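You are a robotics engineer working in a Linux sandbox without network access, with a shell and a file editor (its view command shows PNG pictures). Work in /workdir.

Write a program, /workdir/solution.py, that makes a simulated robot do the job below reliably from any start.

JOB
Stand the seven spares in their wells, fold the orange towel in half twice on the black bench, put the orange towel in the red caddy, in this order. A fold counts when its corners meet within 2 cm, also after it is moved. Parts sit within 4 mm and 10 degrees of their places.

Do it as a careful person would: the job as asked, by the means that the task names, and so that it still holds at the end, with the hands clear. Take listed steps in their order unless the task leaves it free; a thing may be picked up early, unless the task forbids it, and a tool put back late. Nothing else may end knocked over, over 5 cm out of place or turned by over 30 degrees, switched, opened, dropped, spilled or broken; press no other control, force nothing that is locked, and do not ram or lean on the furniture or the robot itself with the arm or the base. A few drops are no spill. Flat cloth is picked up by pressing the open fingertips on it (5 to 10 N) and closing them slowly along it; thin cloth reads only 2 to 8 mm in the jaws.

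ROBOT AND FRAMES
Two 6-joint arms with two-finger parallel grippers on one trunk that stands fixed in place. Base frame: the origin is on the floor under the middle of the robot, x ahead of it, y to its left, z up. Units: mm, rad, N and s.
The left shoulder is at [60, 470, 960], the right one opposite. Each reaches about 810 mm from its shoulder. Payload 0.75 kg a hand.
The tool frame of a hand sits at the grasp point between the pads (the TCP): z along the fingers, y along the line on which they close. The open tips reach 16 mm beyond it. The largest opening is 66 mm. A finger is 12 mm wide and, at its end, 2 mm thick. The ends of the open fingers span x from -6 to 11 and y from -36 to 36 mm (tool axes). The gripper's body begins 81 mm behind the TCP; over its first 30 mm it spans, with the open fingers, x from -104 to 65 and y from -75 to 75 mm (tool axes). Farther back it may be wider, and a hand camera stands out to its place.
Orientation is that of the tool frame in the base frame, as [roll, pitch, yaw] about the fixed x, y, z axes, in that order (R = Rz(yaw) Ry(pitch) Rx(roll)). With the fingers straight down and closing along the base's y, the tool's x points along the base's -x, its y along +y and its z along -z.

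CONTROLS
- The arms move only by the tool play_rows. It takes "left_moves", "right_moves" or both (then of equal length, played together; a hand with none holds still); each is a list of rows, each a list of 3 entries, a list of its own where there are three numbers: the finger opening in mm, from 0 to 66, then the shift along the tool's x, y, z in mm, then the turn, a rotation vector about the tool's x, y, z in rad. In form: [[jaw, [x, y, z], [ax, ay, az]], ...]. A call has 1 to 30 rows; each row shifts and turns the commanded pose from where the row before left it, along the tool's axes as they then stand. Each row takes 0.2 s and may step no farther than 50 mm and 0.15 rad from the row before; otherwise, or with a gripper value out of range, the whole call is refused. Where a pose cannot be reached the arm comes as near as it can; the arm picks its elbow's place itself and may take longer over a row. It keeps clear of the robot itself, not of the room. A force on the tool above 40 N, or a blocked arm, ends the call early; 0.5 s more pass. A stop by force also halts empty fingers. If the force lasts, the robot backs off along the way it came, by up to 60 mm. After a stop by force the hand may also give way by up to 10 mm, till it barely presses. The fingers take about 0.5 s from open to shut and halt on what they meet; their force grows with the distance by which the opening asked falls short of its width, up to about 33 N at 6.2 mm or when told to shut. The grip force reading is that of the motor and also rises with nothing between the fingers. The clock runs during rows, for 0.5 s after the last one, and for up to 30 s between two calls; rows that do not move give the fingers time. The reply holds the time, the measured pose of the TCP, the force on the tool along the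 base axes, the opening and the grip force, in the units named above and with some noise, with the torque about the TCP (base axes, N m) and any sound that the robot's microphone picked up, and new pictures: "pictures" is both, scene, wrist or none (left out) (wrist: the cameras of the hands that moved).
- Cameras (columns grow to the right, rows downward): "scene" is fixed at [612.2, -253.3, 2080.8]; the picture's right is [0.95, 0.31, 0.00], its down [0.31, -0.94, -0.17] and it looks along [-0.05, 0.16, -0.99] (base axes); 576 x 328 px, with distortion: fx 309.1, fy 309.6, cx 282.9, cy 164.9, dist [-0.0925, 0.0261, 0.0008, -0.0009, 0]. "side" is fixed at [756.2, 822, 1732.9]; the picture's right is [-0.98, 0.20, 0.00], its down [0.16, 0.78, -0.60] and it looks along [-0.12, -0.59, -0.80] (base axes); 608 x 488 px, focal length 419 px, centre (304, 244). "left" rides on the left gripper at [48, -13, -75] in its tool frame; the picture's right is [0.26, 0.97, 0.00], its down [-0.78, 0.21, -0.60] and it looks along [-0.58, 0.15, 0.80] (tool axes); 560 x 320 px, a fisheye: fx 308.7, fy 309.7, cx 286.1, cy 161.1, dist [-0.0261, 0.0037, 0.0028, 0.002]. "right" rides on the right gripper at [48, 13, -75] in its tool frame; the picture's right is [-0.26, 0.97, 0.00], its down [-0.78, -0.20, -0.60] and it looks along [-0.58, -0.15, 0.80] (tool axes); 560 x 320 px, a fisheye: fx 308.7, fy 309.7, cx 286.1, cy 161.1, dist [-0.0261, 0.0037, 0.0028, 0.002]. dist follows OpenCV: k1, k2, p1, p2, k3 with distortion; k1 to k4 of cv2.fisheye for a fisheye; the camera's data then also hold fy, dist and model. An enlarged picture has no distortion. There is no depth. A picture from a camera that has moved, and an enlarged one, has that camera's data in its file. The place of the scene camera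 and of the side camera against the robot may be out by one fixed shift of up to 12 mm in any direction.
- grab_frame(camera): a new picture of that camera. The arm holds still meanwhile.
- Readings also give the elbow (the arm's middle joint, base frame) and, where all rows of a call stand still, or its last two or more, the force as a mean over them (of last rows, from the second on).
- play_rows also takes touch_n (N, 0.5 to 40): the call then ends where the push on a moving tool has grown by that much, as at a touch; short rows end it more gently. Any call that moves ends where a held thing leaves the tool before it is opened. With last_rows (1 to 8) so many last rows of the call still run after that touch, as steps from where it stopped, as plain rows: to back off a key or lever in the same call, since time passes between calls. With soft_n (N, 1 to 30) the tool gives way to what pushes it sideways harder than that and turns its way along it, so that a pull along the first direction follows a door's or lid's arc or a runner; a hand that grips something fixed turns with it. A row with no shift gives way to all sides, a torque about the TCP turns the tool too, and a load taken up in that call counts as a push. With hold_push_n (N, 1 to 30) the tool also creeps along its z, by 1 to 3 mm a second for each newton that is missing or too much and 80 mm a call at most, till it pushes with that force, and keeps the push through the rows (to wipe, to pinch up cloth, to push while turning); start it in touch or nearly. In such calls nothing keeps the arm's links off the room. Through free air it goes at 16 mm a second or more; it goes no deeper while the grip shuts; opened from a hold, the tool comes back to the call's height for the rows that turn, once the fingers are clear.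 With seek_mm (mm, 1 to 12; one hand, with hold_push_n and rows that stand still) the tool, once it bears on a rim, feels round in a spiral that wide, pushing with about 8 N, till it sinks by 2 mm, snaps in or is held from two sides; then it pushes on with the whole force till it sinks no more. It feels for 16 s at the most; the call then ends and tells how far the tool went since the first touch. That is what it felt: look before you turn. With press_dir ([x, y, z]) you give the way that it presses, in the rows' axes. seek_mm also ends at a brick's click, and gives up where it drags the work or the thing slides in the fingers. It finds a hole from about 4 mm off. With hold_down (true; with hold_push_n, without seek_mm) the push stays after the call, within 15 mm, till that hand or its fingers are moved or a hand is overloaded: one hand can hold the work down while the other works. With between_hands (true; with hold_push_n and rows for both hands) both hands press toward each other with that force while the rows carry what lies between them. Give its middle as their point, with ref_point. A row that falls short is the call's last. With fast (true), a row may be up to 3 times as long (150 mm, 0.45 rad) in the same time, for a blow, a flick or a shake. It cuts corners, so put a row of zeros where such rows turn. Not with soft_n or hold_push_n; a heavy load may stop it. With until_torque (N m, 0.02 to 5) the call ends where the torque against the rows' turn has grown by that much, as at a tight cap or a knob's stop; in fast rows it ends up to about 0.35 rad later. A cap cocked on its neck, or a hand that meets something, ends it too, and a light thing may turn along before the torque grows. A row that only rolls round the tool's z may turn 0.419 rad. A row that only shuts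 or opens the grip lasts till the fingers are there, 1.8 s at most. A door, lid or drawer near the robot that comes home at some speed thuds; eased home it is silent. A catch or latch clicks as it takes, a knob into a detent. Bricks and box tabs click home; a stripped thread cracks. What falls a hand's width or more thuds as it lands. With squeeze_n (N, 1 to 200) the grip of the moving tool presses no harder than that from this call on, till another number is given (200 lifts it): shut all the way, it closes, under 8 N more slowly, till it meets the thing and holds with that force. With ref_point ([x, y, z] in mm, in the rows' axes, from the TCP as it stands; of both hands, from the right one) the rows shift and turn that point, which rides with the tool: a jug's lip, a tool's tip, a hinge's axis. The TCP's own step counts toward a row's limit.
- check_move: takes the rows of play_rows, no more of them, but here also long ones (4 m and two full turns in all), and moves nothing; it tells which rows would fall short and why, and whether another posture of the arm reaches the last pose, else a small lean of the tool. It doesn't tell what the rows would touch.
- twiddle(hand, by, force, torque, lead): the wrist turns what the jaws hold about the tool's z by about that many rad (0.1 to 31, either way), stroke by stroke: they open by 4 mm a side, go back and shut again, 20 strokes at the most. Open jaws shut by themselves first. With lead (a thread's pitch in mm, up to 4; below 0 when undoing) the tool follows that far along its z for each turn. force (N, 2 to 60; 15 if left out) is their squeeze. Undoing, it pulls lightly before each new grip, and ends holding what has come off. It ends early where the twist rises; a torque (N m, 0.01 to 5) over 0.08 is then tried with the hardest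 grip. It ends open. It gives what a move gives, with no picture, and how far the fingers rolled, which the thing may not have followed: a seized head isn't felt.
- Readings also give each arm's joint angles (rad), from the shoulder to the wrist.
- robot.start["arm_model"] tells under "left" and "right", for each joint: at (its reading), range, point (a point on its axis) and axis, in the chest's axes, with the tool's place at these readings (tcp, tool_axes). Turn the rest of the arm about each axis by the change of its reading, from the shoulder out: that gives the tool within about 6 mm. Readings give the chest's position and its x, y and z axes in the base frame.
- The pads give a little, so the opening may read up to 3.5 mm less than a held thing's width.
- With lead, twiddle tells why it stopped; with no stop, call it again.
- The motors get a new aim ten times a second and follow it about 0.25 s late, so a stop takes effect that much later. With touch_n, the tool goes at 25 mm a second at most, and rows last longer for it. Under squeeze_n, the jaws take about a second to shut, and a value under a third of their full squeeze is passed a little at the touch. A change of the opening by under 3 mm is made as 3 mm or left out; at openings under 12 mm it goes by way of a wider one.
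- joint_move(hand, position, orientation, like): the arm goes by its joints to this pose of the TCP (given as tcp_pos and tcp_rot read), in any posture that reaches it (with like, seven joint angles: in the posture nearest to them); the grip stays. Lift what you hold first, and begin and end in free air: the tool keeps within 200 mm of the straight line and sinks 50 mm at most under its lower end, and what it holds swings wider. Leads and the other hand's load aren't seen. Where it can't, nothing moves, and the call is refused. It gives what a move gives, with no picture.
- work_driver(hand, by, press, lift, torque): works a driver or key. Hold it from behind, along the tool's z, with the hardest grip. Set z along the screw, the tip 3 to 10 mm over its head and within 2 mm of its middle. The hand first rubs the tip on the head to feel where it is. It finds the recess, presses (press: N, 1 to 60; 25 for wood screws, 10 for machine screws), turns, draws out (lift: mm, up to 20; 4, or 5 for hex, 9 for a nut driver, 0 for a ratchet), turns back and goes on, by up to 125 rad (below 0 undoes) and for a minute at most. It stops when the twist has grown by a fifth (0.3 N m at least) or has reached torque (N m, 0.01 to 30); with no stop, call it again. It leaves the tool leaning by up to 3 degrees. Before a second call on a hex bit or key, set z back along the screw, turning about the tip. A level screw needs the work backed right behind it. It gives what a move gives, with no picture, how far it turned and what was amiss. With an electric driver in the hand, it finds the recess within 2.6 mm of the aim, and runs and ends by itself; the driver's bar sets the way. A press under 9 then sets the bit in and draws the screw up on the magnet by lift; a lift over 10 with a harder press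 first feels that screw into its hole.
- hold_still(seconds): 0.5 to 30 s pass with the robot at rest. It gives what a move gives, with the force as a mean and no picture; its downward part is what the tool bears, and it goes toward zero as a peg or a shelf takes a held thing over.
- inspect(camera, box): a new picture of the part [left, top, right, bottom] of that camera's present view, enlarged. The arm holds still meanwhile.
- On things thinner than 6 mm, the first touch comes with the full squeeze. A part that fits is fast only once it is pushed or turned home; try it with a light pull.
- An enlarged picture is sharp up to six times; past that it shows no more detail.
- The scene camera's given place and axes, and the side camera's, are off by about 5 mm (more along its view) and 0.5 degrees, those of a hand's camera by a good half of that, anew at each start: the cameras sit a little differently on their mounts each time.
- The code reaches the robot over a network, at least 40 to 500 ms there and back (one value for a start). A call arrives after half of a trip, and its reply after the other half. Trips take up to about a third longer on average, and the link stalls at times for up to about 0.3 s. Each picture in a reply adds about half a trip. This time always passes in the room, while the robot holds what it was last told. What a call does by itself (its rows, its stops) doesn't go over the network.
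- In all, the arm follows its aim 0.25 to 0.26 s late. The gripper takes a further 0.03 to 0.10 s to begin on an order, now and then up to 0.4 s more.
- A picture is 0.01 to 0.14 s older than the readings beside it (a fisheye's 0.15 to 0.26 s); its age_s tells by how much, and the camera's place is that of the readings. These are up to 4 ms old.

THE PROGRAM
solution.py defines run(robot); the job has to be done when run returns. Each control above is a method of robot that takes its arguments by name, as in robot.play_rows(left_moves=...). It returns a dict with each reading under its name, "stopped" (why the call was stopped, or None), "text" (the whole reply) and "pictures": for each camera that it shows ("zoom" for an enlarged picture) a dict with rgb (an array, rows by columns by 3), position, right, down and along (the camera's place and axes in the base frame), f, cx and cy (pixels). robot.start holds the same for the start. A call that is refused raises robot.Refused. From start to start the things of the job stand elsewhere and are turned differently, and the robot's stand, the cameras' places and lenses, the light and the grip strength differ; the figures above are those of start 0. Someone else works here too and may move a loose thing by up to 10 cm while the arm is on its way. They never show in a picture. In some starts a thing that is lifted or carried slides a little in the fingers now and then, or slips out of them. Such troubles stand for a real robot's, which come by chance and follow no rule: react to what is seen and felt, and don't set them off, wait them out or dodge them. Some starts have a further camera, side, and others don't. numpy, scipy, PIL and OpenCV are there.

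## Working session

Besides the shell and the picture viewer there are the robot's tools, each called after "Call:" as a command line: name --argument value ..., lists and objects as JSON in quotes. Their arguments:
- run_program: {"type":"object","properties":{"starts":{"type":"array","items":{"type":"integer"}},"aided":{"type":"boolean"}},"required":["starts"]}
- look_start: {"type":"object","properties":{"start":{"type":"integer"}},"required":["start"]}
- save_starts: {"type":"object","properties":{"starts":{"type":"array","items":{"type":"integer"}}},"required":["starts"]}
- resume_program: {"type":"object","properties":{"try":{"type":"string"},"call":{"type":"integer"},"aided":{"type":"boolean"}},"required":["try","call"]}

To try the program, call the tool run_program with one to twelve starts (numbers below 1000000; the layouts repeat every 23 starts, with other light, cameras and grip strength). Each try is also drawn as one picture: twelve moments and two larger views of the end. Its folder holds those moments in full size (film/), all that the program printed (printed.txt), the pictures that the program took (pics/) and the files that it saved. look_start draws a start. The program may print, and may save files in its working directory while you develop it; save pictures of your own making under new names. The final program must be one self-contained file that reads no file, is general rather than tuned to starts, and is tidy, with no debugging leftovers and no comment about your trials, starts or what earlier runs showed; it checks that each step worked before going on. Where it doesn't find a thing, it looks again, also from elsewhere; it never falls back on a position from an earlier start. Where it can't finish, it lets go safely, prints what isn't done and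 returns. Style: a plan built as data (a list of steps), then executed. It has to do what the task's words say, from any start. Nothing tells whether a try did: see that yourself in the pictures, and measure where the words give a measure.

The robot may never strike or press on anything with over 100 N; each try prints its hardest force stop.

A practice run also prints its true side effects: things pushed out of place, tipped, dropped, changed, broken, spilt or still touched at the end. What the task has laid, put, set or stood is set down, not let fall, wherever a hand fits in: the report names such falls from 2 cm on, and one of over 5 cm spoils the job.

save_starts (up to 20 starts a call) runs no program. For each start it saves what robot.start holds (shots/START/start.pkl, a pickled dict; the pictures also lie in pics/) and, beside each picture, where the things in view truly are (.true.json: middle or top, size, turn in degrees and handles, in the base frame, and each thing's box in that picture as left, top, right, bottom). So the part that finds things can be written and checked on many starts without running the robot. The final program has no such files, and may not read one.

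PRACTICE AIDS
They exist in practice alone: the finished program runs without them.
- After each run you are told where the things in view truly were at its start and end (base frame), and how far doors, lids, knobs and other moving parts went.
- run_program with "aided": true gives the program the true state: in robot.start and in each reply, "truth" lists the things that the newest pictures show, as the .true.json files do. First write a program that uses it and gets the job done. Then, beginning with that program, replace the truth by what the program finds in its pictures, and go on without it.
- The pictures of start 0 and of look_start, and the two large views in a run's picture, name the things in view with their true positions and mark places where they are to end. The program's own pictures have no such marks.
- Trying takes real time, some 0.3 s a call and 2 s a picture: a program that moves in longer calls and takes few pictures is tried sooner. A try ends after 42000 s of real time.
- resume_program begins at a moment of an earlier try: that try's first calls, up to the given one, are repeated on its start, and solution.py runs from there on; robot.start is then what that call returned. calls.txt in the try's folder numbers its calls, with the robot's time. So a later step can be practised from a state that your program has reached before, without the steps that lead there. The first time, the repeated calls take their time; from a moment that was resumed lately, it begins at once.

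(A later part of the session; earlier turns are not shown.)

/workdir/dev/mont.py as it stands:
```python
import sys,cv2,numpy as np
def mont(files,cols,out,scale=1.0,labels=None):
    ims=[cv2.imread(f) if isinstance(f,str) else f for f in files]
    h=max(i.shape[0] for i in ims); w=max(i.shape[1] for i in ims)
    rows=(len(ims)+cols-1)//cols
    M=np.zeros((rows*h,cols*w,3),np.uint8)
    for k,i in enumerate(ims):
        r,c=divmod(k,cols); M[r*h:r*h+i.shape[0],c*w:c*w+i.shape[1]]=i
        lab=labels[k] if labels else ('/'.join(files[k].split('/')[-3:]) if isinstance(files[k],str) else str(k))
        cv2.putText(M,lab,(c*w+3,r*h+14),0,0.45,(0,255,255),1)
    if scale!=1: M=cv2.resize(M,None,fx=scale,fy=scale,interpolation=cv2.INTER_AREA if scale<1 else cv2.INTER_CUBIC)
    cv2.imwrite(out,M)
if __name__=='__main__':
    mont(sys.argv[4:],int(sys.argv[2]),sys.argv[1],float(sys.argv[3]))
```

View /workdir/view/a.png

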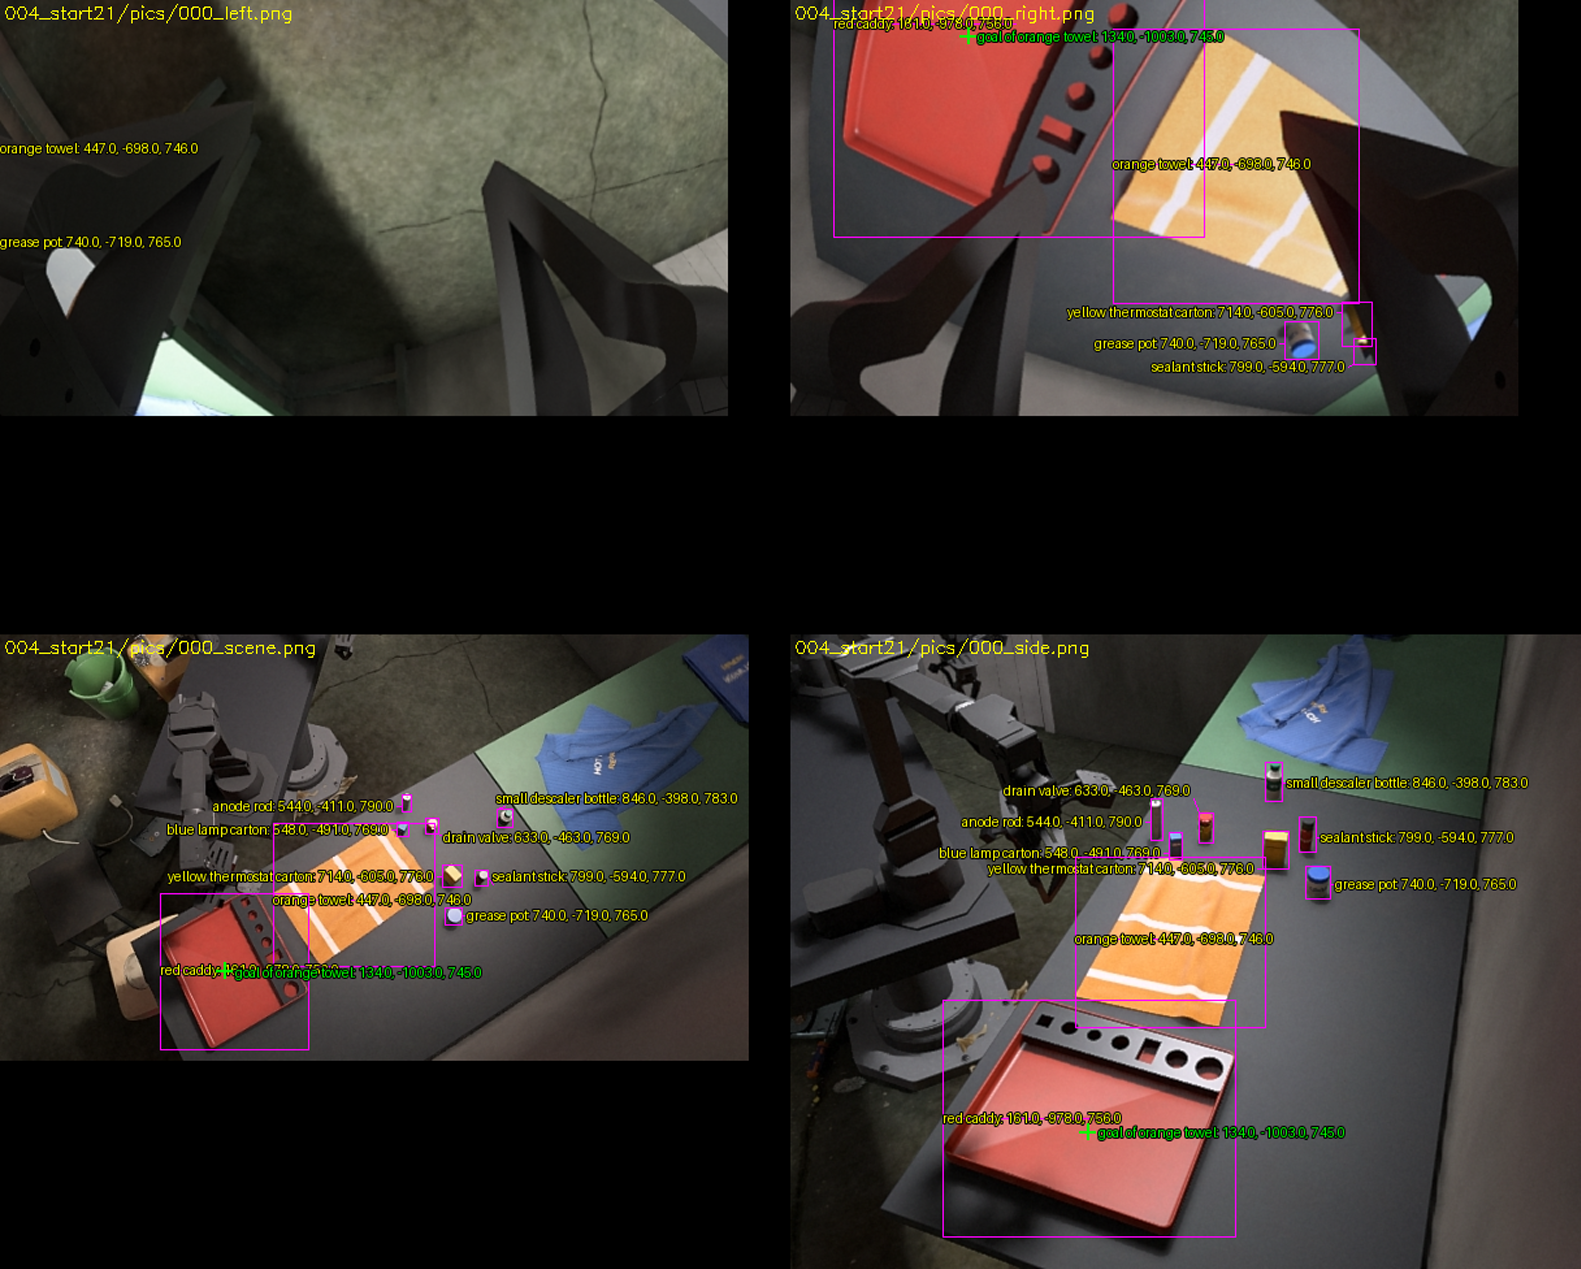

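```bash
cd /workdir; cat > dev/x_base.py <<'E'
import numpy as np, cv2, pickle, time, os
from scipy.spatial.transform import Rotation as Rot
LOG=[]
class Rec:
    def __init__(s,robot):
        s.r=robot; s.start=robot.start; s.last=robot.start; s.Refused=robot.Refused
        LOG.append(('start',{},s.strip(robot.start)))
    def strip(s,d):
        o=dict(d); o['pictures']={c:{k:(cv2.imencode('.png',v[...,::-1])[1] if k=='rgb' else v) for k,v in p.items()} for c,p in (d.get('pictures') or {}).items()}
        return o
    def __getattr__(s,n):
        f=getattr(s.r,n)
        def g(**k):
            t=time.time(); d=f(**k); o=s.strip(d); o['wall']=time.time()-t; LOG.append((n,k,o))
            if 'left_tcp_pos' in d: s.last=d
            return d
        return g
def save(): pickle.dump(LOG,open('log.pkl','wb'))
def pose(d,h): return np.array(d[h+'_tcp_pos'],float),Rot.from_euler('xyz',d[h+'_tcp_rot']).as_matrix()
def tool(yaw,tilt=0):
    return Rot.from_euler('z',yaw).as_matrix()@Rot.from_euler('y',-tilt).as_matrix()@np.diag([-1.,1,-1])
def rows_to(p0,R0,p1,R1,jaw,step=40,astep=0.12):
    w=Rot.from_matrix(R0.T@R1).as_rotvec()
    n=int(max(1,np.ceil(np.linalg.norm(p1-p0)/step),np.ceil(np.linalg.norm(w)/astep)))
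    out=[];R=R0
    for i in range(n):
        out.append([float(jaw),(R.T@(p1-p0)/n).tolist(),(w/n).tolist()]); R=R@Rot.from_rotvec(w/n).as_matrix()
    return out
E
cat > dev/x1.py <<'E'
def run(robot):
    r=Rec(robot)
    try:
        print(os.getcwd(),os.listdir('.'))
        print(robot.start.get('truth'))
        p,R=pose(r.last,'right')
        z=[[66,[0,0,0],[0,0,0]]]
        d=r.play_rows(right_moves=z*2); print(d['text']); print({k:v for k,v in d.items() if k not in('pictures','text')})
        cp,cR=p,R
        for tp,tR in [((350,-300,950),tool(0)),((450,-300,950),tool(0)),((450,-300,900),tool(0)),((450,-300,950),tool(0)),((550,-300,950),tool(0)),((550,-300,950),tool(0,0.5)),((450,-300,950),tool(0))]:
            tp=np.array(tp,float)
            d=r.play_rows(right_moves=rows_to(cp,cR,tp,tR,66),pictures='wrist'); cp,cR=tp,tR
            p,R=pose(d,'right'); print('cmd',tp,'got',p-tp,np.degrees(Rot.from_matrix(R@tR.T).as_rotvec()).round(2),d['clock'],d['right_contact_force'],d['stopped'])
            for i in range(2):
                d=r.play_rows(right_moves=z*2); p,R=pose(d,'right'); print('   again',p-tp,np.degrees(Rot.from_matrix(R@tR.T).as_rotvec()).round(2),d['clock'],d['right_contact_force'])
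        print(d['text'])
        d=r.check_move(right_moves=[[66,[-400,0,0],[0,0,0]]]); print(d)
        d=r.joint_move(hand='left',position=[150,800,1050],orientation=[3.1416,0,-1.9]); print(d['text'])
        d=r.joint_move(hand='right',position=[150,-800,1050],orientation=[3.1416,0,1.9]); print(d['text'])
        d=r.grab_frame(camera='scene'); print(d['text'])
        for b in ([260,40,356,140],[200,180,310,300],[220,190,305,240],[230,100,330,215],[280,70,320,110]):
            d=r.inspect(camera='scene',box=b); print(d['text']); print({k:(v.shape if k=='rgb' else v) for k,v in d['pictures']['zoom'].items()})
        d=r.inspect(camera='right',box=[180,20,420,200]); print(d['text']); print({k:(v.shape if k=='rgb' else v) for k,v in d['pictures']['zoom'].items()})
        print([ (n,round(o.get('wall',0),1)) for n,k,o in LOG])
    finally: save()
E
cat dev/x_base.py dev/x1.py > solution.py
```

```text
(no output)
```

Call:
run_program --starts '[0]' --aided true

```text
start 0: the program ran to its end; ended at 44 s after 32 calls; force stops 0; side effects: none; picture: runs/005_start0/film.png
truly, at the start (base frame, mm): grease pot middle [616.0, 390.0, 761.0], turned 169.0 degrees; small descaler bottle middle [665.0, 169.0, 779.0], turned -12.0 degrees; yellow thermostat carton middle [484.0, 342.0, 772.0], turned 51.0 degrees; drain valve middle [375.0, 391.0, 765.0], turned 23.0 degrees; anode rod middle [540.0, 325.0, 785.0], turned -77.0 degrees; sealant stick middle [389.0, 493.0, 773.0], turned 89.0 degrees; blue lamp carton middle [492.0, 274.0, 764.0], turned 52.0 degrees; orange towel middle [505.0, 7.0, 741.0], its own corners [[385.0, -198.0, 740.0], [638.0, -187.0, 742.0], [619.0, 211.0, 740.0], [375.0, 200.0, 740.0]], 97% lying open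; black bench top [664.0, -25.0, 737.0], turned -92.0 degrees; red caddy top [513.0, -415.0, 741.0], turned -92.0 degrees
truly, at the end (base frame, mm): grease pot middle [616.0, 390.0, 761.0], turned 169.0 degrees; small descaler bottle middle [665.0, 169.0, 779.0], turned -12.0 degrees; yellow thermostat carton middle [484.0, 342.0, 772.0], turned 51.0 degrees; drain valve middle [375.0, 391.0, 765.0], turned 23.0 degrees; anode rod middle [540.0, 325.0, 785.0], turned -77.0 degrees; sealant stick middle [389.0, 493.0, 773.0], turned 89.0 degrees; blue lamp carton middle [492.0, 274.0, 764.0], turned 52.0 degrees; orange towel middle [505.0, 7.0, 741.0], its own corners [[385.0, -198.0, 740.0], [638.0, -187.0, 742.0], [619.0, 211.0, 740.0], [375.0, 200.0, 740.0]], 97% lying open; black bench top [664.0, -25.0, 737.0], turned -92.0 degrees; red caddy top [513.0, -415.0, 741.0], turned -92.0 degrees
01, 0.0], [0.0001, 1.0, 0.0], [0.0, 0.0, 1.0]]
taken
3.18 times; it has an f, cx and cy of its own
{'position': array([ 612.2, -253.3, 2080.8]), 'right': array([0.9494, 0.314 , 0.    ]), 'down': array([ 0.3094, -0.9354, -0.1712]), 'along': array([-0.0538,  0.1625, -0.9852]), 'f': 984.0, 'cx': 206.0, 'cy': 405.4, 'age_s': 0.061, 'rgb': (326, 576, 3)}
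2.66 times; it has an f, cx and cy of its own
{'position': array([ 612.2, -253.3, 2080.8]), 'right': array([0.9494, 0.314 , 0.    ]), 'down': array([ 0.3094, -0.9354, -0.1712]), 'along': array([-0.0538,  0.1625, -0.9852]), 'f': 822.0, 'cx': 363.8, 'cy': -40.3, 'age_s': 0.039, 'rgb': (326, 576, 3)}
6.46 times; it has an f, cx and cy of its own
{'position': array([ 612.2, -253.3, 2080.8]), 'right': array([0.9494, 0.314 , 0.    ]), 'down': array([ 0.3094, -0.9354, -0.1712]), 'along': array([-0.0538,  0.1625, -0.9852]), 'f': 1997.6, 'cx': 420.8, 'cy': -162.4, 'age_s': 0.036, 'rgb': (326, 576, 3)}
2.83 times; it has an f, cx and cy of its own
{'position': array([ 612.2, -253.3, 2080.8]), 'right': array([0.9494, 0.314 , 0.    ]), 'down': array([ 0.3094, -0.9354, -0.1712]), 'along': array([-0.0538,  0.1625, -0.9852]), 'f': 873.6, 'cx': 296.1, 'cy': 184.3, 'age_s': 0.081, 'rgb': (326, 576, 3)}
7.99 times; it has an f, cx and cy of its own
{'position': array([ 612.2, -253.3, 2080.8]), 'right': array([0.9494, 0.314 , 0.    ]), 'down': array([ 0.3094, -0.9354, -0.1712]), 'along': array([-0.0538,  0.1625, -0.9852]), 'f': 2469.7, 'cx': 149.3, 'cy': 765.6, 'age_s': 0.068, 'rgb': (326, 576, 3)}
2.02 times; it has an f, cx and cy of its own
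{'position': array([ 149.1, -754. , 1116.5]), 'right': array([ 0.9975,  0.0695, -0.002 ]), 'down': array([ 0.0579, -0.8168,  0.574 ]), 'along': array([ 0.0383, -0.5728, -0.8188]), 'f': 623.0, 'cx': 243.0, 'cy': 403.8, 'age_s': 0.171, 'rgb': (560, 560, 3)}
[('start', 0), ('play_rows', 0.7), ('play_rows', 2.0), ('play_rows', 0.8), ('play_rows', 0.7), ('play_rows', 1.6), ('play_rows', 0.8), ('play_rows', 0.7), ('play_rows', 1.3), ('play_rows', 0.9), ('play_rows', 0.7), ('play_rows', 1.3), ('play_rows', 0.8), ('play_rows', 0.8), ('play_rows', 1.4), ('play_rows', 0.8), ('play_rows', 0.7), ('play_rows', 1.8), ('play_rows', 0.8), ('play_rows', 0.6), ('play_rows', 1.6), ('play_rows', 0.8), ('play_rows', 0.6), ('check_move', 0.3), ('joint_move', 1.9), ('joint_move', 1.9), ('grab_frame', 0.6), ('inspect', 0.7), ('inspect', 0.7), ('inspect', 0.7), ('inspect', 0.6), ('inspect', 0.6), ('inspect', 0.9)]
```

```bash
cd /workdir; ls runs/005_start0 runs/005_start0/pics | head -80; cut -c1-900 runs/005_start0/printed.txt | head -120
```

```text
runs/005_start0:
calls.txt
film
film.png
log.pkl
pics
printed.txt
solution.py

runs/005_start0/pics:
000_left.json
000_left.png
000_right.json
000_right.png
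000_scene.json
000_scene.png
000_side.json
000_side.png
002_right.json
002_right.png
006_right.json
006_right.png
009_right.json
009_right.png
013_right.json
013_right.png
017_right.json
017_right.png
021_right.json
021_right.png
024_right.json
024_right.png
032_scene.json
032_scene.png
033_zoom.json
033_zoom.png
034_zoom.json
034_zoom.png
035_zoom.json
035_zoom.png
036_zoom.json
036_zoom.png
037_zoom.json
037_zoom.png
038_zoom.json
038_zoom.png
/workdir/runs/005_start0 ['.link', 'solution.py', 'printed.txt', 'pics']
[{'name': 'grease pot', 'centre': [616.0, 390.0, 761.0], 'size': [42.0, 42.0, 48.0], 'yaw': 169.0, 'tilt': 0, 'foot_top_z': [737.0, 785.0]}, {'name': 'small descaler bottle', 'centre': [665.0, 169.0, 779.0], 'size': [34.0, 34.0, 84.0], 'yaw': -12.0, 'tilt': 0, 'foot_top_z': [737.0, 821.0]}, {'name': 'yellow thermostat carton', 'centre': [484.0, 342.0, 772.0], 'size': [44.0, 26.0, 70.0], 'yaw': 51.0, 'tilt': 0, 'foot_top_z': [737.0, 807.0]}, {'name': 'drain valve', 'centre': [375.0, 391.0, 765.0], 'size': [28.0, 32.0, 56.0], 'yaw': 23.0, 'tilt': 0, 'foot_top_z': [737.0, 793.0]}, {'name': 'anode rod', 'centre': [540.0, 325.0, 785.0], 'size': [22.0, 22.0, 97.0], 'yaw': -77.0, 'tilt': 0, 'foot_top_z': [737.0, 834.0]}, {'name': 'sealant stick', 'centre': [389.0, 493.0, 773.0], 'size': [26.0, 26.0, 72.0], 'yaw': 89.0, 'tilt': 0, 'foot_top_z': [737.0, 809.0]}, {'name': 'blue lamp carton', 'cent
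clock: 1.2
left_tcp_pos: [372.5, 187.7, 998.1]
left_tcp_rot: [3.123, -0.021, 3.14]
left_contact_force: [-1.9, 1.4, -1.6]
left_mean force: [-1.75, 1.26, -0.77]
left_ft_torque: [-0.03, -0.09, 0.02]
left_width: 66.0
left_grasp_force: 0.0
left_joint angles: [0.735, 0.241, 0.0, 1.461, 0.0, 1.468, 0.731]
left_elbow: [156.0, 383.2, 1237.1]
right_tcp_pos: [280.8, -64.6, 1060.6]
right_tcp_rot: [-3.123, -0.011, -3.135]
right_contact_force: [-0.1, -0.3, -1.0]
right_mean force: [0.07, 0.09, -0.2]
right_ft_torque: [0.0, 0.02, 0.0]
right_width: 66.0
right_grasp_force: 0.1
right_joint angles: [1.072, 0.391, 0.0, 1.026, 0.0, 1.747, 1.063]
right_elbow: [140.9, -320.8, 1215.0]
right joints allow a turn about the tool's z of: [1.92, -4.014]
chest position: [-0.0, 0.0, 960.1]
chest axes: [[1.0, 0.0, 0.0], [0.0, 1.0, 0.0], [0.0, 0.0, 1.0]]
{'stopped': None, 'clock': 1.2, 'left_tcp_pos': [372.5, 187.7, 998.1], 'left_tcp_rot': [3.123, -0.021, 3.14], 'left_contact_force': [-1.9, 1.4, -1.6], 'left_mean force': [-1.75, 1.26, -0.77], 'left_ft_torque': [-0.03, -0.09, 0.02], 'left_width': 66.0, 'left_grasp_force': 0.0, 'left_joint angles': [0.735, 0.241, 0.0, 1.461, 0.0, 1.468, 0.731], 'left_elbow': [156.0, 383.2, 1237.1], 'right_tcp_pos': [280.8, -64.6, 1060.6], 'right_tcp_rot': [-3.123, -0.011, -3.135], 'right_contact_force': [-0.1, -0.3, -1.0], 'right_mean force': [0.07, 0.09, -0.2], 'right_ft_torque': [0.0, 0.02, 0.0], 'right_width': 66.0, 'right_grasp_force': 0.1, 'right_joint angles': [1.072, 0.391, 0.0, 1.026, 0.0, 1.747, 1.063], 'right_elbow': [140.9, -320.8, 1215.0], "right joints allow a turn about the tool's z of": [1.92, -4.014], 'chest position': [-0.0, 0.0, 960.1], 'chest axes': [[1.0, 0.0, 0.0], [0.0, 1.0, 0.0], [0.
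cmd [ 350. -300.  950.] got [-0.1  3.  -3.1] [ 0.21  0.8  -0.09] 3.4 [2.1, 1.2, 0.0] None
   again [-0.6  3.2 -3.9] [0.32 0.69 0.09] 5.0 [2.9, 2.2, -0.3]
   again [-0.6  3.2 -3.9] [0.32 0.69 0.09] 6.3 [2.0, 2.0, -0.1]
cmd [ 450. -300.  950.] got [-3.  -0.3 -2.2] [ 0.61  0.69 -0.09] 7.8 [-2.9, 0.0, -0.6] None
   again [-2.6  0.1 -1.9] [ 0.61  0.69 -0.09] 9.2 [-3.2, -1.2, -0.4]
   again [-2.6  0.1 -1.9] [ 0.61  0.69 -0.09] 10.5 [-3.4, -1.1, -0.8]
cmd [ 450. -300.  900.] got [1.1 1.1 4.4] [ 0.84 -0.   -0.21] 11.8 [0.2, 0.0, 1.5] None
   again [1.3 1.  2.6] [ 0.84  0.11 -0.09] 13.3 [0.0, 1.2, 0.0]
   again [1.3 1.  2.6] [ 0.84  0.11 -0.09] 14.6 [-0.5, 0.7, 0.4]
cmd [ 450. -300.  950.] got [ -2.5   0.1 -11. ] [ 0.09  1.83 -0.02] 15.9 [0.8, 0.1, -1.0] None
   again [ -2.7   0.  -10.8] [ 0.09  1.89 -0.02] 17.4 [-0.4, -0.4, -2.3]
   again [ -2.7   0.  -10.8] [ 0.09  1.89 -0.02] 18.7 [0.0, 0.9, -2.1]
cmd [ 550. -300.  950.] got [-3.5  2.6 -1.6] [ 0.72  0.69 -0.03] 20.2 [-3.7, -1.5, -0.3] None
   again [-2.2  3.1 -1. ] [0.72 0.63 0.09] 21.7 [-5.6, -0.6, -1.4]
   again [-2.2  3.1 -1. ] [0.72 0.63 0.09] 23.0 [-4.6, -2.1, -1.6]
cmd [ 550. -300.  950.] got [ 1.1  0.8 -9.1] [ 0.44  1.77 -0.26] 25.0 [4.2, 1.3, -0.9] None
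   again [ 0.9  0.6 -9.4] [ 0.44  1.32 -0.2 ] 26.6 [4.0, 1.1, -0.7]
   again [ 0.9  0.6 -9.4] [ 0.44  1.32 -0.2 ] 27.9 [4.2, 0.9, -0.4]
cmd [ 450. -300.  950.] got [-0.8  0.3 -9.5] [ 0.04  1.2  -0.21] 29.8 [0.1, -0.6, -2.7] None
   again [-1.3  0.4 -9.2] [ 0.09  1.32 -0.21] 31.4 [0.5, 0.4, -1.6]
   again [-1.3  0.4 -9.2] [ 0.09  1.32 -0.21] 32.6 [1.3, -0.1, -1.0]
clock: 32.6
left_tcp_pos: [372.5, 187.7, 998.2]
left_tcp_rot: [3.123, -0.021, 3.14]
left_contact_force: [-1.2, 2.2, -1.6]
left_mean force: [-1.83, 1.51, -0.77]
left_ft_torque: [-0.04, -0.04, -0.01]
left_width: 66.0
left_grasp_force: 0.1
left_joint angles: [0.735, 0.241, 0.0, 1.461, 0.0, 1.468, 0.731]
left_elbow: [156.0, 383.2, 1237.1]
right_tcp_pos: [448.7, -299.6, 940.8]
right_tcp_rot: [3.14, -0.023, 3.138]
right_contact_force: [1.3, -0.1, -1.0]
right_mean force: [0.81, 0.48, -1.48]
right_ft_torque: [0.0, 0.01, -0.04]
right_width: 66.0
right_grasp_force: 0.0
right_joint angles: [0.408, 0.288, 0.0, 1.588, 0.01, 1.286, 0.408]
right_elbow: [190.8, -412.9, 1231.0]
right joints allow a turn about the tool's z of: [2.618, -3.316]
chest position: [-0.0, 0.0, 960.1]
chest axes: [[1.0, 0.0, 0.0], [0.0, 1.0, 0.0], [0.0, 0.0, 1.0]]
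{'stopped': None, 'text': 'right hand would fall short: row 1 (row 1: the arm is stretched; short by 242.0 mm and 0.0 rad; no clear posture reaches the last pose from here)', 'right hand would fall short': 'row 1 (row 1: the arm is stretched; short by 242.0 mm and 0.0 rad; no clear posture reaches the last pose from here)', 'truth': [{'name': 'grease pot', 'centre': [616.0, 390.0, 761.0], 'size': [42.0, 42.0, 48.0], 'yaw': 169.0, 'tilt': 0, 'foot_top_z': [737.0, 785.0]}, {'name': 'small descaler bottle', 'centre': [665.0, 169.0, 779.0], 'size': [34.0, 34.0, 84.0], 'yaw': -12.0, 'tilt': 0, 'foot_top_z': [737.0, 821.0]}, {'name': 'yellow thermostat carton', 'centre': [484.0, 342.0, 772.0], 'size': [44.0, 26.0, 70.0], 'yaw': 51.0, 'tilt': 0, 'foot_top_z': [737.0, 807.0]}, {'name': 'drain valve', 'centre': [375.0, 391.0, 765.0], 'size': [28.0, 32.0, 56.0], 'yaw': 23.0, 'tilt': 0, 'foot_top_z
clock: 36.4
left_tcp_pos: [151.8, 801.5, 1042.2]
left_tcp_rot: [-3.142, -0.023, -1.903]
left_contact_force: [1.2, 1.9, 0.2]
left_ft_torque: [0.08, 0.01, 0.03]
left_width: 66.0
left_grasp_force: 0.0
left_joint angles: [-1.3, -0.033, 0.0, 1.672, 0.0, 1.527, -0.061]
left_elbow: [73.1, 518.0, 1262.1]
right_tcp_pos: [448.7, -299.5, 940.8]
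right_tcp_rot: [3.14, -0.023, 3.138]
right_contact_force: [1.6, 0.3, -1.9]
right_ft_torque: [-0.04, -0.01, -0.07]
right_width: 66.0
right_grasp_force: 0.1
right_joint angles: [0.408, 0.288, 0.0, 1.588, 0.01, 1.286, 0.408]
right_elbow: [190.8, -412.9, 1231.0]
chest position: [-0.0, 0.0, 960.1]
chest axes: [[1.0, 0.0001, 0.0], [-0.0001, 1.0, 0.0], [0.0, 0.0, 1.0]]
clock: 39.4
left_tcp_pos: [151.7, 800.7, 1042.2]
left_tcp_rot: [-3.14, -0.023, -1.903]
left_contact_force: [0.9, 2.3, 0.7]
left_ft_torque: [0.03, 0.02, 0.03]
left_width: 66.0
left_grasp_force: 0.1
left_joint angles: [-1.3, -0.037, 0.0, 1.674, 0.0, 1.527, -0.063]
left_elbow: [73.0, 517.0, 1261.9]
right_tcp_pos: [151.9, -801.3, 1041.7]
right_tcp_rot: [3.138, -0.026, 1.899]
right_contact_force: [1.5, -2.5, 0.3]
right_ft_torque: [-0.02, -0.04, -0.06]
right_width: 66.0
right_grasp_force: 0.1
right_joint angles: [-1.302, -0.033, 0.0, 1.67, 0.002, 1.529, -0.059]
right_elbow: [73.0, -517.9, 1261.8]
chest position: [-0.0, 0.0, 960.1]
chest axes: [[1.0, -0.0001, 0.0], [0.0001, 1.0, 0.0], [0.0, 0.0, 1.0]]
taken
3.18 times; it has an f, cx and cy of its own
{'position': array([ 612.2, -253.3, 2080.8]), 'right': array([0.9494, 0.314 , 0.    ]), 'down': array([ 0.3094, -0.9354, -0.1712]), 'along': array([-0.0538,  0.1625, -0.9852]), 'f': 984.0, 'cx': 206.0, 'cy': 405.4, 'age_s': 0.061, 'rgb': (326, 576, 3)}
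2.66 times; it has an f, cx and cy of its own
{'position': array([ 612.2, -253.3, 2080.8]), 'right': array([0.9494, 0.314 , 0.    ]), 'down': array([ 0.3094, -0.9354, -0.1712]), 'along': array([-0.0538,  0.1625, -0.9852]), 'f': 822.0, 'cx': 363.8, 'cy': -40.3, 'age_s': 0.039, 'rgb': (326, 576, 3)}
6.46 times; it has an f, cx and cy of its own
{'position': array([ 612.2, -253.3, 2080.8]), 'right': array([0.9494, 0.314 , 0.    ]), 'down': array([ 0.3094, -0.9354, -0.1712]), 'along': array([-0.0538,  0.1625, -0.9852]), 'f': 1997.6, 'cx': 420.8, 'cy': -162.4, 'age_s': 0.036, 'rgb': (326, 576, 3)}
2.83 times; it has an f, cx and cy of its own
{'position': array([ 612.2, -253.3, 2080.8]), 'right': array([0.9494, 0.314 , 0.    ]), 'down': array([ 0.3094, -0.9354, -0.1712]), 'along': array([-0.0538,  0.1625, -0.9852]), 'f': 873.6, 'cx': 296.1, 'cy': 184.3, 'age_s': 0.081, 'rgb': (326, 576, 3)}
7.99 times; it has an f, cx and cy of its own
{'position': array([ 612.2, -253.3, 2080.8]), 'right': array([0.9494, 0.314 , 0.    ]), 'down': array([ 0.3094, -0.9354, -0.1712]), 'along': array([-0.0538,  0.1625, -0.9852]), 'f': 2469.7, 'cx': 149.3, 'cy': 765.6, 'age_s': 0.068, 'rgb': (326, 576, 3)}
2.02 times; it has an f, cx and cy of its own
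{'position': array([ 149.1, -754. , 1116.5]), 'right': array([ 0.9975,  0.0695, -0.002 ]), 'down': array([ 0.0579, -0.8168,  0.574 ]), 'along': array([ 0.0383, -0.5728, -0.8188]), 'f': 623.0, 'cx': 243.0, 'cy': 403.8, 'age_s': 0.171, 'rgb': (560, 560, 3)}
```

```bash
cd /workdir; P=runs/005_start0/pics; python3 dev/mont.py view/a.png 3 1 $P/03[2-7]*.png $P/006_right.png $P/009_right.png $P/013_right.png $P/021_right.png $P/024_right.png $P/002_right.png; cat runs/005_start0/calls.txt | head -5
```

```text
1 1.2 s play_rows
2 3.4 s play_rows
3 5.0 s play_rows
4 6.3 s play_rows
5 7.8 s play_rows
```

View /workdir/view/a.png

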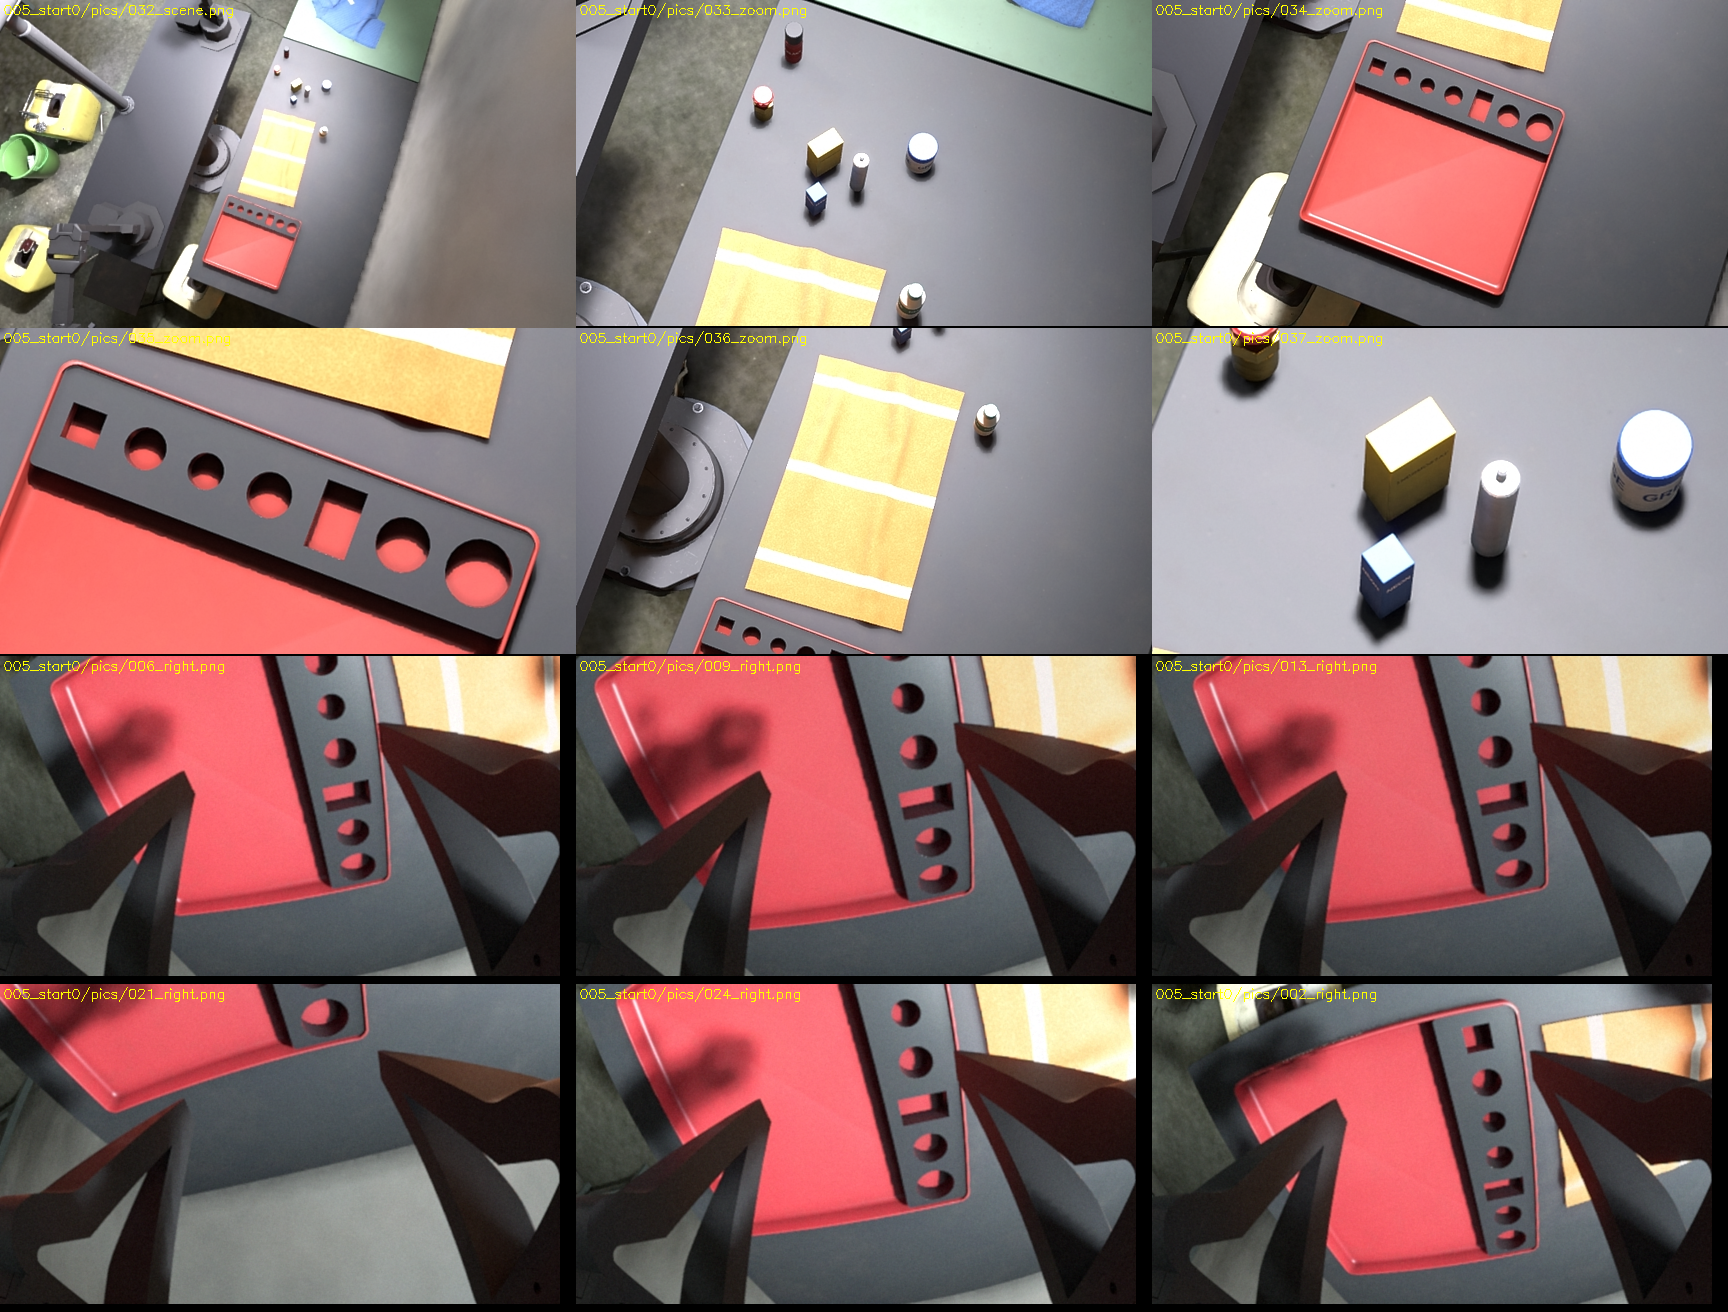

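```bash
cd /workdir; mkdir -p src; cat > src/10_geometry.py <<'E'
# ---------------------------------------------------------------- geometry

UP = np.array([0.0, 0.0, 1.0])


def turn(vector):
    """Rotation matrix of a rotation vector."""
    return cv2.Rodrigues(np.asarray(vector, float))[0]


def turn_of(matrix):
    """Rotation vector of a rotation matrix."""
    return Rotation.from_matrix(matrix).as_rotvec()


def about_z(angle):
    c, s = math.cos(angle), math.sin(angle)
    return np.array([[c, -s, 0.0], [s, c, 0.0], [0.0, 0.0, 1.0]])


def unit(v):
    v = np.asarray(v, float)
    return v / (np.linalg.norm(v, axis=-1, keepdims=True) + 1e-12)


def length(v):
    return float(np.linalg.norm(v))


def wrap(angle, period=2 * math.pi):
    return (angle + period / 2) % period - period / 2


def heading(v):
    return math.atan2(v[1], v[0])


def level(angle):
    """Horizontal unit vector with this heading."""
    return np.array([math.cos(angle), math.sin(angle), 0.0])


def at_height(point, z):
    return np.array([point[0], point[1], z], float)


class Pose:
    """A rigid transform: position p in mm and rotation matrix R."""

    def __init__(self, p=(0, 0, 0), R=None):
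        self.p = np.array(p, float)
        self.R = np.eye(3) if R is None else np.array(R, float)

    def __mul__(self, other):
        return Pose(self.R @ other.p + self.p, self.R @ other.R)

    def __call__(self, points):
        return np.asarray(points, float) @ self.R.T + self.p

    def inverse(self):
        return Pose(-self.R.T @ self.p, self.R.T)

    def shifted(self, by):
        return Pose(self.p + by, self.R)

    def nudged(self, six):
        """Shifted by six[:3] and turned about its own origin by six[3:], in the outer axes."""
        return Pose(self.p + six[:3], turn(six[3:]) @ self.R)

    def minus(self, other):
        """The nudge that takes the other pose to this one."""
        return np.concatenate([self.p - other.p, turn_of(self.R @ other.R.T)])

    def toward(self, other, part):
        return self.nudged(other.minus(self) * part)


class View:
    """A picture with its lens and the pose of its camera."""

    def __init__(self, picture):
        self.rgb = np.ascontiguousarray(picture["rgb"])
        axes = np.column_stack([picture["right"], picture["down"], picture["along"]])
        self.pose = Pose(picture["position"], Rotation.from_matrix(axes).as_matrix())
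        self.focal = np.array([picture["f"], picture.get("fy", picture["f"])], float)
        self.centre = np.array([picture["cx"], picture["cy"]], float) - 0.5
        self.model = picture.get("model")
        self.dist = np.array(picture.get("dist", np.zeros(5)), float)
        self.size = np.array(self.rgb.shape[1::-1])

    def lens(self, local):
        """Pixels of points given in the camera's axes."""
        x, y, z = np.moveaxis(np.asarray(local, float), -1, 0)
        k = self.dist
        if self.model == "fisheye":
            r = np.hypot(x, y) + 1e-9
            angle = np.arctan2(r, z)
            a2 = np.minimum(angle, 1.6) ** 2
            scale = angle * (1 + a2 * (k[0] + a2 * (k[1] + a2 * (k[2] + a2 * k[3])))) / r
            u, v = x * scale, y * scale
        else:
            z = np.maximum(z, 1e-3)
            u, v = x / z, y / z
            if self.model:
                r2 = np.minimum(u * u + v * v, 4.0)
                scale = 1 + r2 * (k[0] + r2 * (k[1] + r2 * k[4]))
                u, v = (u * scale + 2 * k[2] * u * v + k[3] * (r2 + 2 * u * u),
                        v * scale + k[2] * (r2 + 2 * v * v) + 2 * k[3] * u * v)
        return np.stack([u, v], -1) * self.focal + self.centre

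    def pixels(self, points):
        return self.lens((np.asarray(points, float) - self.pose.p) @ self.pose.R)

    def rays(self, pixels):
        flat = ((np.asarray(pixels, float) - self.centre) / self.focal).reshape(-1, 1, 2)
        if self.model == "fisheye":
            flat = cv2.fisheye.undistortPoints(flat, np.eye(3), self.dist[:4])
        elif self.model:
            flat = cv2.undistortPoints(flat, np.eye(3), self.dist)
        local = np.column_stack([flat.reshape(-1, 2), np.ones(len(flat))])
        return unit(local @ self.pose.R.T).reshape(np.shape(pixels)[:-1] + (3,))

    def on_plane(self, pixels, z):
        """Where the rays through these pixels meet the level plane at height z."""
        rays = self.rays(pixels)
        return self.pose.p + rays * ((z - self.pose.p[2]) / rays[..., 2:])

    def holds(self, pixels, margin=0):
        return np.all((pixels >= margin) & (pixels <= self.size - 1 - margin), axis=-1)


def sample(image, pixels):
    """Bilinear samples of an image at a 2-D array of pixels."""
    pixels = np.asarray(pixels, np.float32)
    return cv2.remap(image, pixels[..., 0], pixels[..., 1], cv2.INTER_LINEAR, borderMode=cv2.BORDER_REPLICATE)


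E
cat > src/00_head.py <<'E'
import itertools
import math

import cv2
import numpy as np
from scipy import ndimage
from scipy.optimize import least_squares, linear_sum_assignment
from scipy.spatial.transform import Rotation

E
cat > dev/lib.py <<'E'
import glob,pickle,json,sys,os
sys.path.insert(0,'/workdir/dev')
for _f in sorted(glob.glob('/workdir/src/*.py')): exec(compile(open(_f).read(),_f,'exec'))
from mont import mont
np.set_printoptions(precision=2,suppress=True,linewidth=170)
def dec(p):
    p=dict(p)
    if p['rgb'].ndim<3: p['rgb']=cv2.imdecode(p['rgb'],1)[...,::-1]
    return p
def rundir(run): return glob.glob(f'/workdir/runs/{int(run):03d}_*')[0]
def load(run): return pickle.load(open(rundir(run)+'/log.pkl','rb'))
def wr(n,rgb): cv2.imwrite('/workdir/view/'+n,np.ascontiguousarray(rgb[...,::-1]) if rgb.ndim==3 else rgb)
def rpose(d,h): return Pose(d[h+'_tcp_pos'],Rotation.from_euler('xyz',d[h+'_tcp_rot']).as_matrix())
E
cat > dev/t1.py <<'E'
from lib import *
L=load(5)
Z=[View(dec(o['pictures']['zoom'])) for n,k,o in L if n=='inspect']
v=Z[2]
C=Pose([514,-379,737],about_z(np.radians(-2)))
u,w=np.meshgrid(np.arange(-200,200,.25),np.arange(180,50,-.25))
im=sample(v.rgb,v.pixels(C(np.stack([u,w,u*0+28],-1))))
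for x in range(0,1600,40): im[:(20 if x%200==0 else 8),x]=255
for y in range(0,520,40): im[y,:8]=255
wr('a.png',im)
m=L[0][2]['arm_model']
for h in m:
    a=m[h]; T=Pose()
    P=np.array(a['point']);A=np.array(a['axis']);tcp=Pose(a['tcp'],np.array(a['tool_axes']).T)
    for i in range(7):
        print(i,T(P[i]),(T.R@A[i]).round(4))
        if i==2: continue
        R=turn(-unit(A[i])*a['at'][i]); T=T*Pose(P[i]-R@P[i],R)
    print((T*tcp).p,(T*tcp).R)
for n,k,o in L[:10]:
  for h in ('left','right'):
    if h in o['pictures']:
        c=rpose(o,h).inverse()*View(dec(o['pictures'][h])).pose; print(h,c.p,turn_of(c.R).tolist())
E
cd dev; python3 t1.py
```

```text
0 [ 60. 470. -48.] [ 0.  0. -1.]
1 [ 60. 470.   0.] [0. 1. 0.]
2 [ 60. 470.   0.] [0. 0. 0.]
3 [119.54 469.99 299.99] [ 0.  1. -0.]
4 [119.53 469.98 499.97] [ 0. -0. -1.]
5 [119.48 469.98 599.96] [ 0.  1. -0.]
6 [119.4  470.   704.69] [ 0. -0. -1.]
[119.4  470.03 799.72] [[ 1.  0. -0.]
 [-0.  1.  0.]
 [ 0. -0.  1.]]
0 [  60.  -470.   -48.1] [0. 0. 1.]
1 [  60. -470.    0.] [-0.  1.  0.]
2 [  60. -470.    0.] [0. 0. 0.]
3 [ 119.56 -470.02  299.98] [-0.  1.  0.]
4 [ 119.49 -470.    500.04] [-0. -0.  1.]
5 [ 119.55 -470.03  599.96] [-0.  1.  0.]
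6 [ 119.52 -470.    704.69] [-0. -0.  1.]
[ 119.44 -469.97  799.71] [[ 1. -0. -0.]
 [ 0.  1. -0.]
 [ 0.  0.  1.]]
left [ 48.25 -13.02 -74.4 ] [-0.5458640053863589, -0.41768377096025955, 1.2641377966611906]
right [ 47.92  12.84 -73.73] [-0.4510372026769992, -0.5817941530295628, 1.7578366823456455]
right [ 48.06  13.09 -73.59] [-0.4510061373977763, -0.5814413049564725, 1.7599182041362313]
right [ 48.01  12.91 -73.6 ] [-0.4508517198458483, -0.5818883780994653, 1.7594735215884578]
right [ 47.84  12.7  -73.52] [-0.44983377853114537, -0.580513306219581, 1.758526454337554]
```

View /workdir/view/a.png

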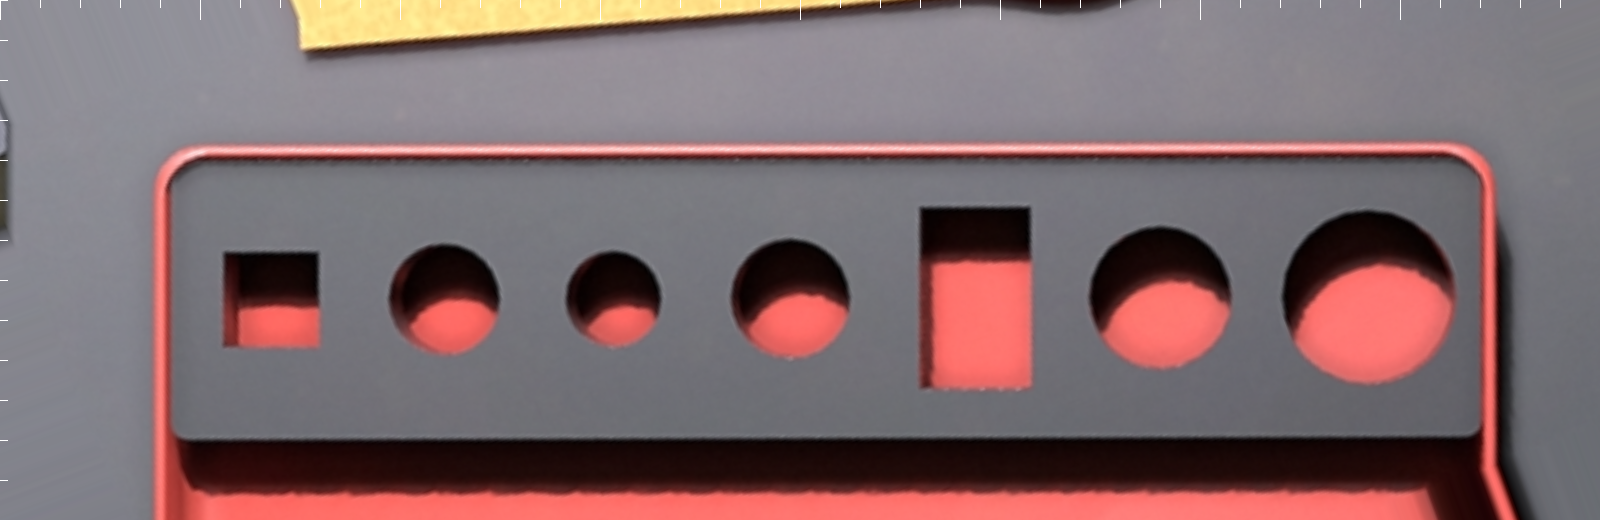

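```bash
cd /workdir; cat > dev/x_base.py <<'E'
import pickle, time, os
LOG=[]
class Rec:
    def __init__(s,robot):
        s.r=robot; s.start=robot.start; s.last=robot.start; s.Refused=robot.Refused
        LOG.append(('start',{},s.strip(robot.start)))
    def strip(s,d):
        o=dict(d); o['pictures']={c:{k:(cv2.imencode('.png',v[...,::-1])[1] if k=='rgb' else v) for k,v in p.items()} for c,p in (d.get('pictures') or {}).items()}
        return o
    def __getattr__(s,n):
        f=getattr(s.r,n)
        def g(**k):
            t=time.time(); d=f(**k); o=s.strip(d); o['wall']=time.time()-t; LOG.append((n,k,o))
            if 'left_tcp_pos' in d: s.last=d
            return d
        return g
def save(): pickle.dump(LOG,open('log.pkl','wb'))
def tag(**k): LOG[-1][2].update(k)
def rpose(d,h): return Pose(d[h+'_tcp_pos'],Rotation.from_euler('xyz',d[h+'_tcp_rot']).as_matrix())
def xtool(yaw,tilt=0,side=0):
    return about_z(yaw)@turn([side,0,0])@turn([0,-tilt,0])@np.diag([-1.,1,-1])
def xrows(a,b,jaw,step=40,astep=0.12):
    w=turn_of(a.R.T@b.R)
    n=int(max(1,np.ceil(length(b.p-a.p)/step),np.ceil(length(w)/astep)))
    out=[];R=a.R
    for i in range(n):
        out.append([float(jaw),(R.T@(b.p-a.p)/n).tolist(),(w/n).tolist()]); R=R@turn(w/n)
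    return out
class X:
    def __init__(s,r,h): s.r=r; s.h=h; s.c=rpose(r.last,h); s.jaw=66
    def go(s,T,still=2,step=40,**k):
        rows=xrows(s.c,T,s.jaw,step)+[[s.jaw,[0,0,0],[0,0,0]]]*still
        while len(rows)>30: s.r.play_rows(**{s.h+'_moves':rows[:30]}); rows=rows[30:]
        d=s.r.play_rows(**{s.h+'_moves':rows},**k); s.c=T; tag(cmd=(s.h,T.p,T.R)); return d
    def jm(s,T):
        d=s.r.joint_move(hand=s.h,position=T.p.tolist(),orientation=Rotation.from_matrix(T.R).as_euler('xyz').tolist()); s.c=T; tag(cmd=(s.h,T.p,T.R)); return d
def xzoom(r,cam,view,P,rad):
    px=view.pixels(np.array(P,float)); h=rad*view.focal[0]/length(np.array(P)-view.pose.p)
    b=[px[0]-h,px[1]-h,px[0]+h,px[1]+h]
    b=[int(round(np.clip(v,0,m))) for v,m in zip(b,list(view.size)*2)]
    try: return r.inspect(camera=cam,box=b)
    except r.Refused as e: print('refused',b,e)
def truths(d): return {t['name']+('T' if 'top' in t else ''):t for t in d.get('truth',[])}
E
cat > dev/x2.py <<'E'
def run(robot):
    r=Rec(robot)
    try:
        T=truths(robot.start)
        Lh,Rh=X(r,'left'),X(r,'right')
        Lh.jm(Pose([150,800,1050],xtool(1.3))); Rh.jm(Pose([150,-800,1050],xtool(-1.3)))
        d=r.grab_frame(camera='scene'); T.update(truths(d)); sv=View(d['pictures']['scene'])
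        c=T['red caddyT']; C=Pose(c['top'],about_z(np.radians(c['yaw']+90)))*Pose([0,36,-4])
        xzoom(r,'scene',sv,C([0,0,20]),240); tag(what='caddy')
        xzoom(r,'scene',sv,C([0,110,20]),150); tag(what='strip')
        xzoom(r,'scene',sv,T['orange towel']['centre'],250); tag(what='towel')
        if 'side' in robot.start['pictures']:
            dv=View(robot.start['pictures']['side'])
            xzoom(r,'side',dv,C([0,0,20]),240); tag(what='caddy')
        for n,t in T.items():
            if 'foot_top_z' in t and 'caddy' not in n:
                if xzoom(r,'scene',sv,t['centre'],100): tag(what=n)
                if 'side' in robot.start['pictures'] and xzoom(r,'side',dv,t['centre'],100): tag(what=n)
        rng=np.random.default_rng(1)
        Rh.jm(Pose(C([-50,0,200]),xtool(0)))
        Rh.go(Pose(C([-50,-36,60]),xtool(0,-0.3)))
        for j in (66,44,22,0,30):
            Rh.jaw=j; Rh.go(Rh.c,4,pictures='wrist'); tag(what='fingers')
        Rh.jaw=66
        Rh.go(Pose(C([-50,0,150]),xtool(0)))
        n=0
        while n<30:
            yaw=rng.uniform(-1.2,1.5); tilt=rng.uniform(-0.4,0.5); side=rng.uniform(-.3,.3)
            R=xtool(yaw,tilt,side); h=rng.uniform(90,230)
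            al=R@np.array([-.58,-.15,.8]); tgt=C([rng.uniform(-120,120),rng.uniform(60,120),28])
            p=tgt-al*(h-28)/-al[2]
            w=p-200*R[:,2]-[60,-470,960]
            if length(w)>590 or length(w[:2])<200 or length(p-tgt)>350: continue
            Rh.go(Pose(p,R),3,pictures='wrist'); tag(what='cal'); n+=1
    finally: save()
E
cat src/00* src/10* dev/x_base.py dev/x2.py > solution.py
```

```text
(no output)
```

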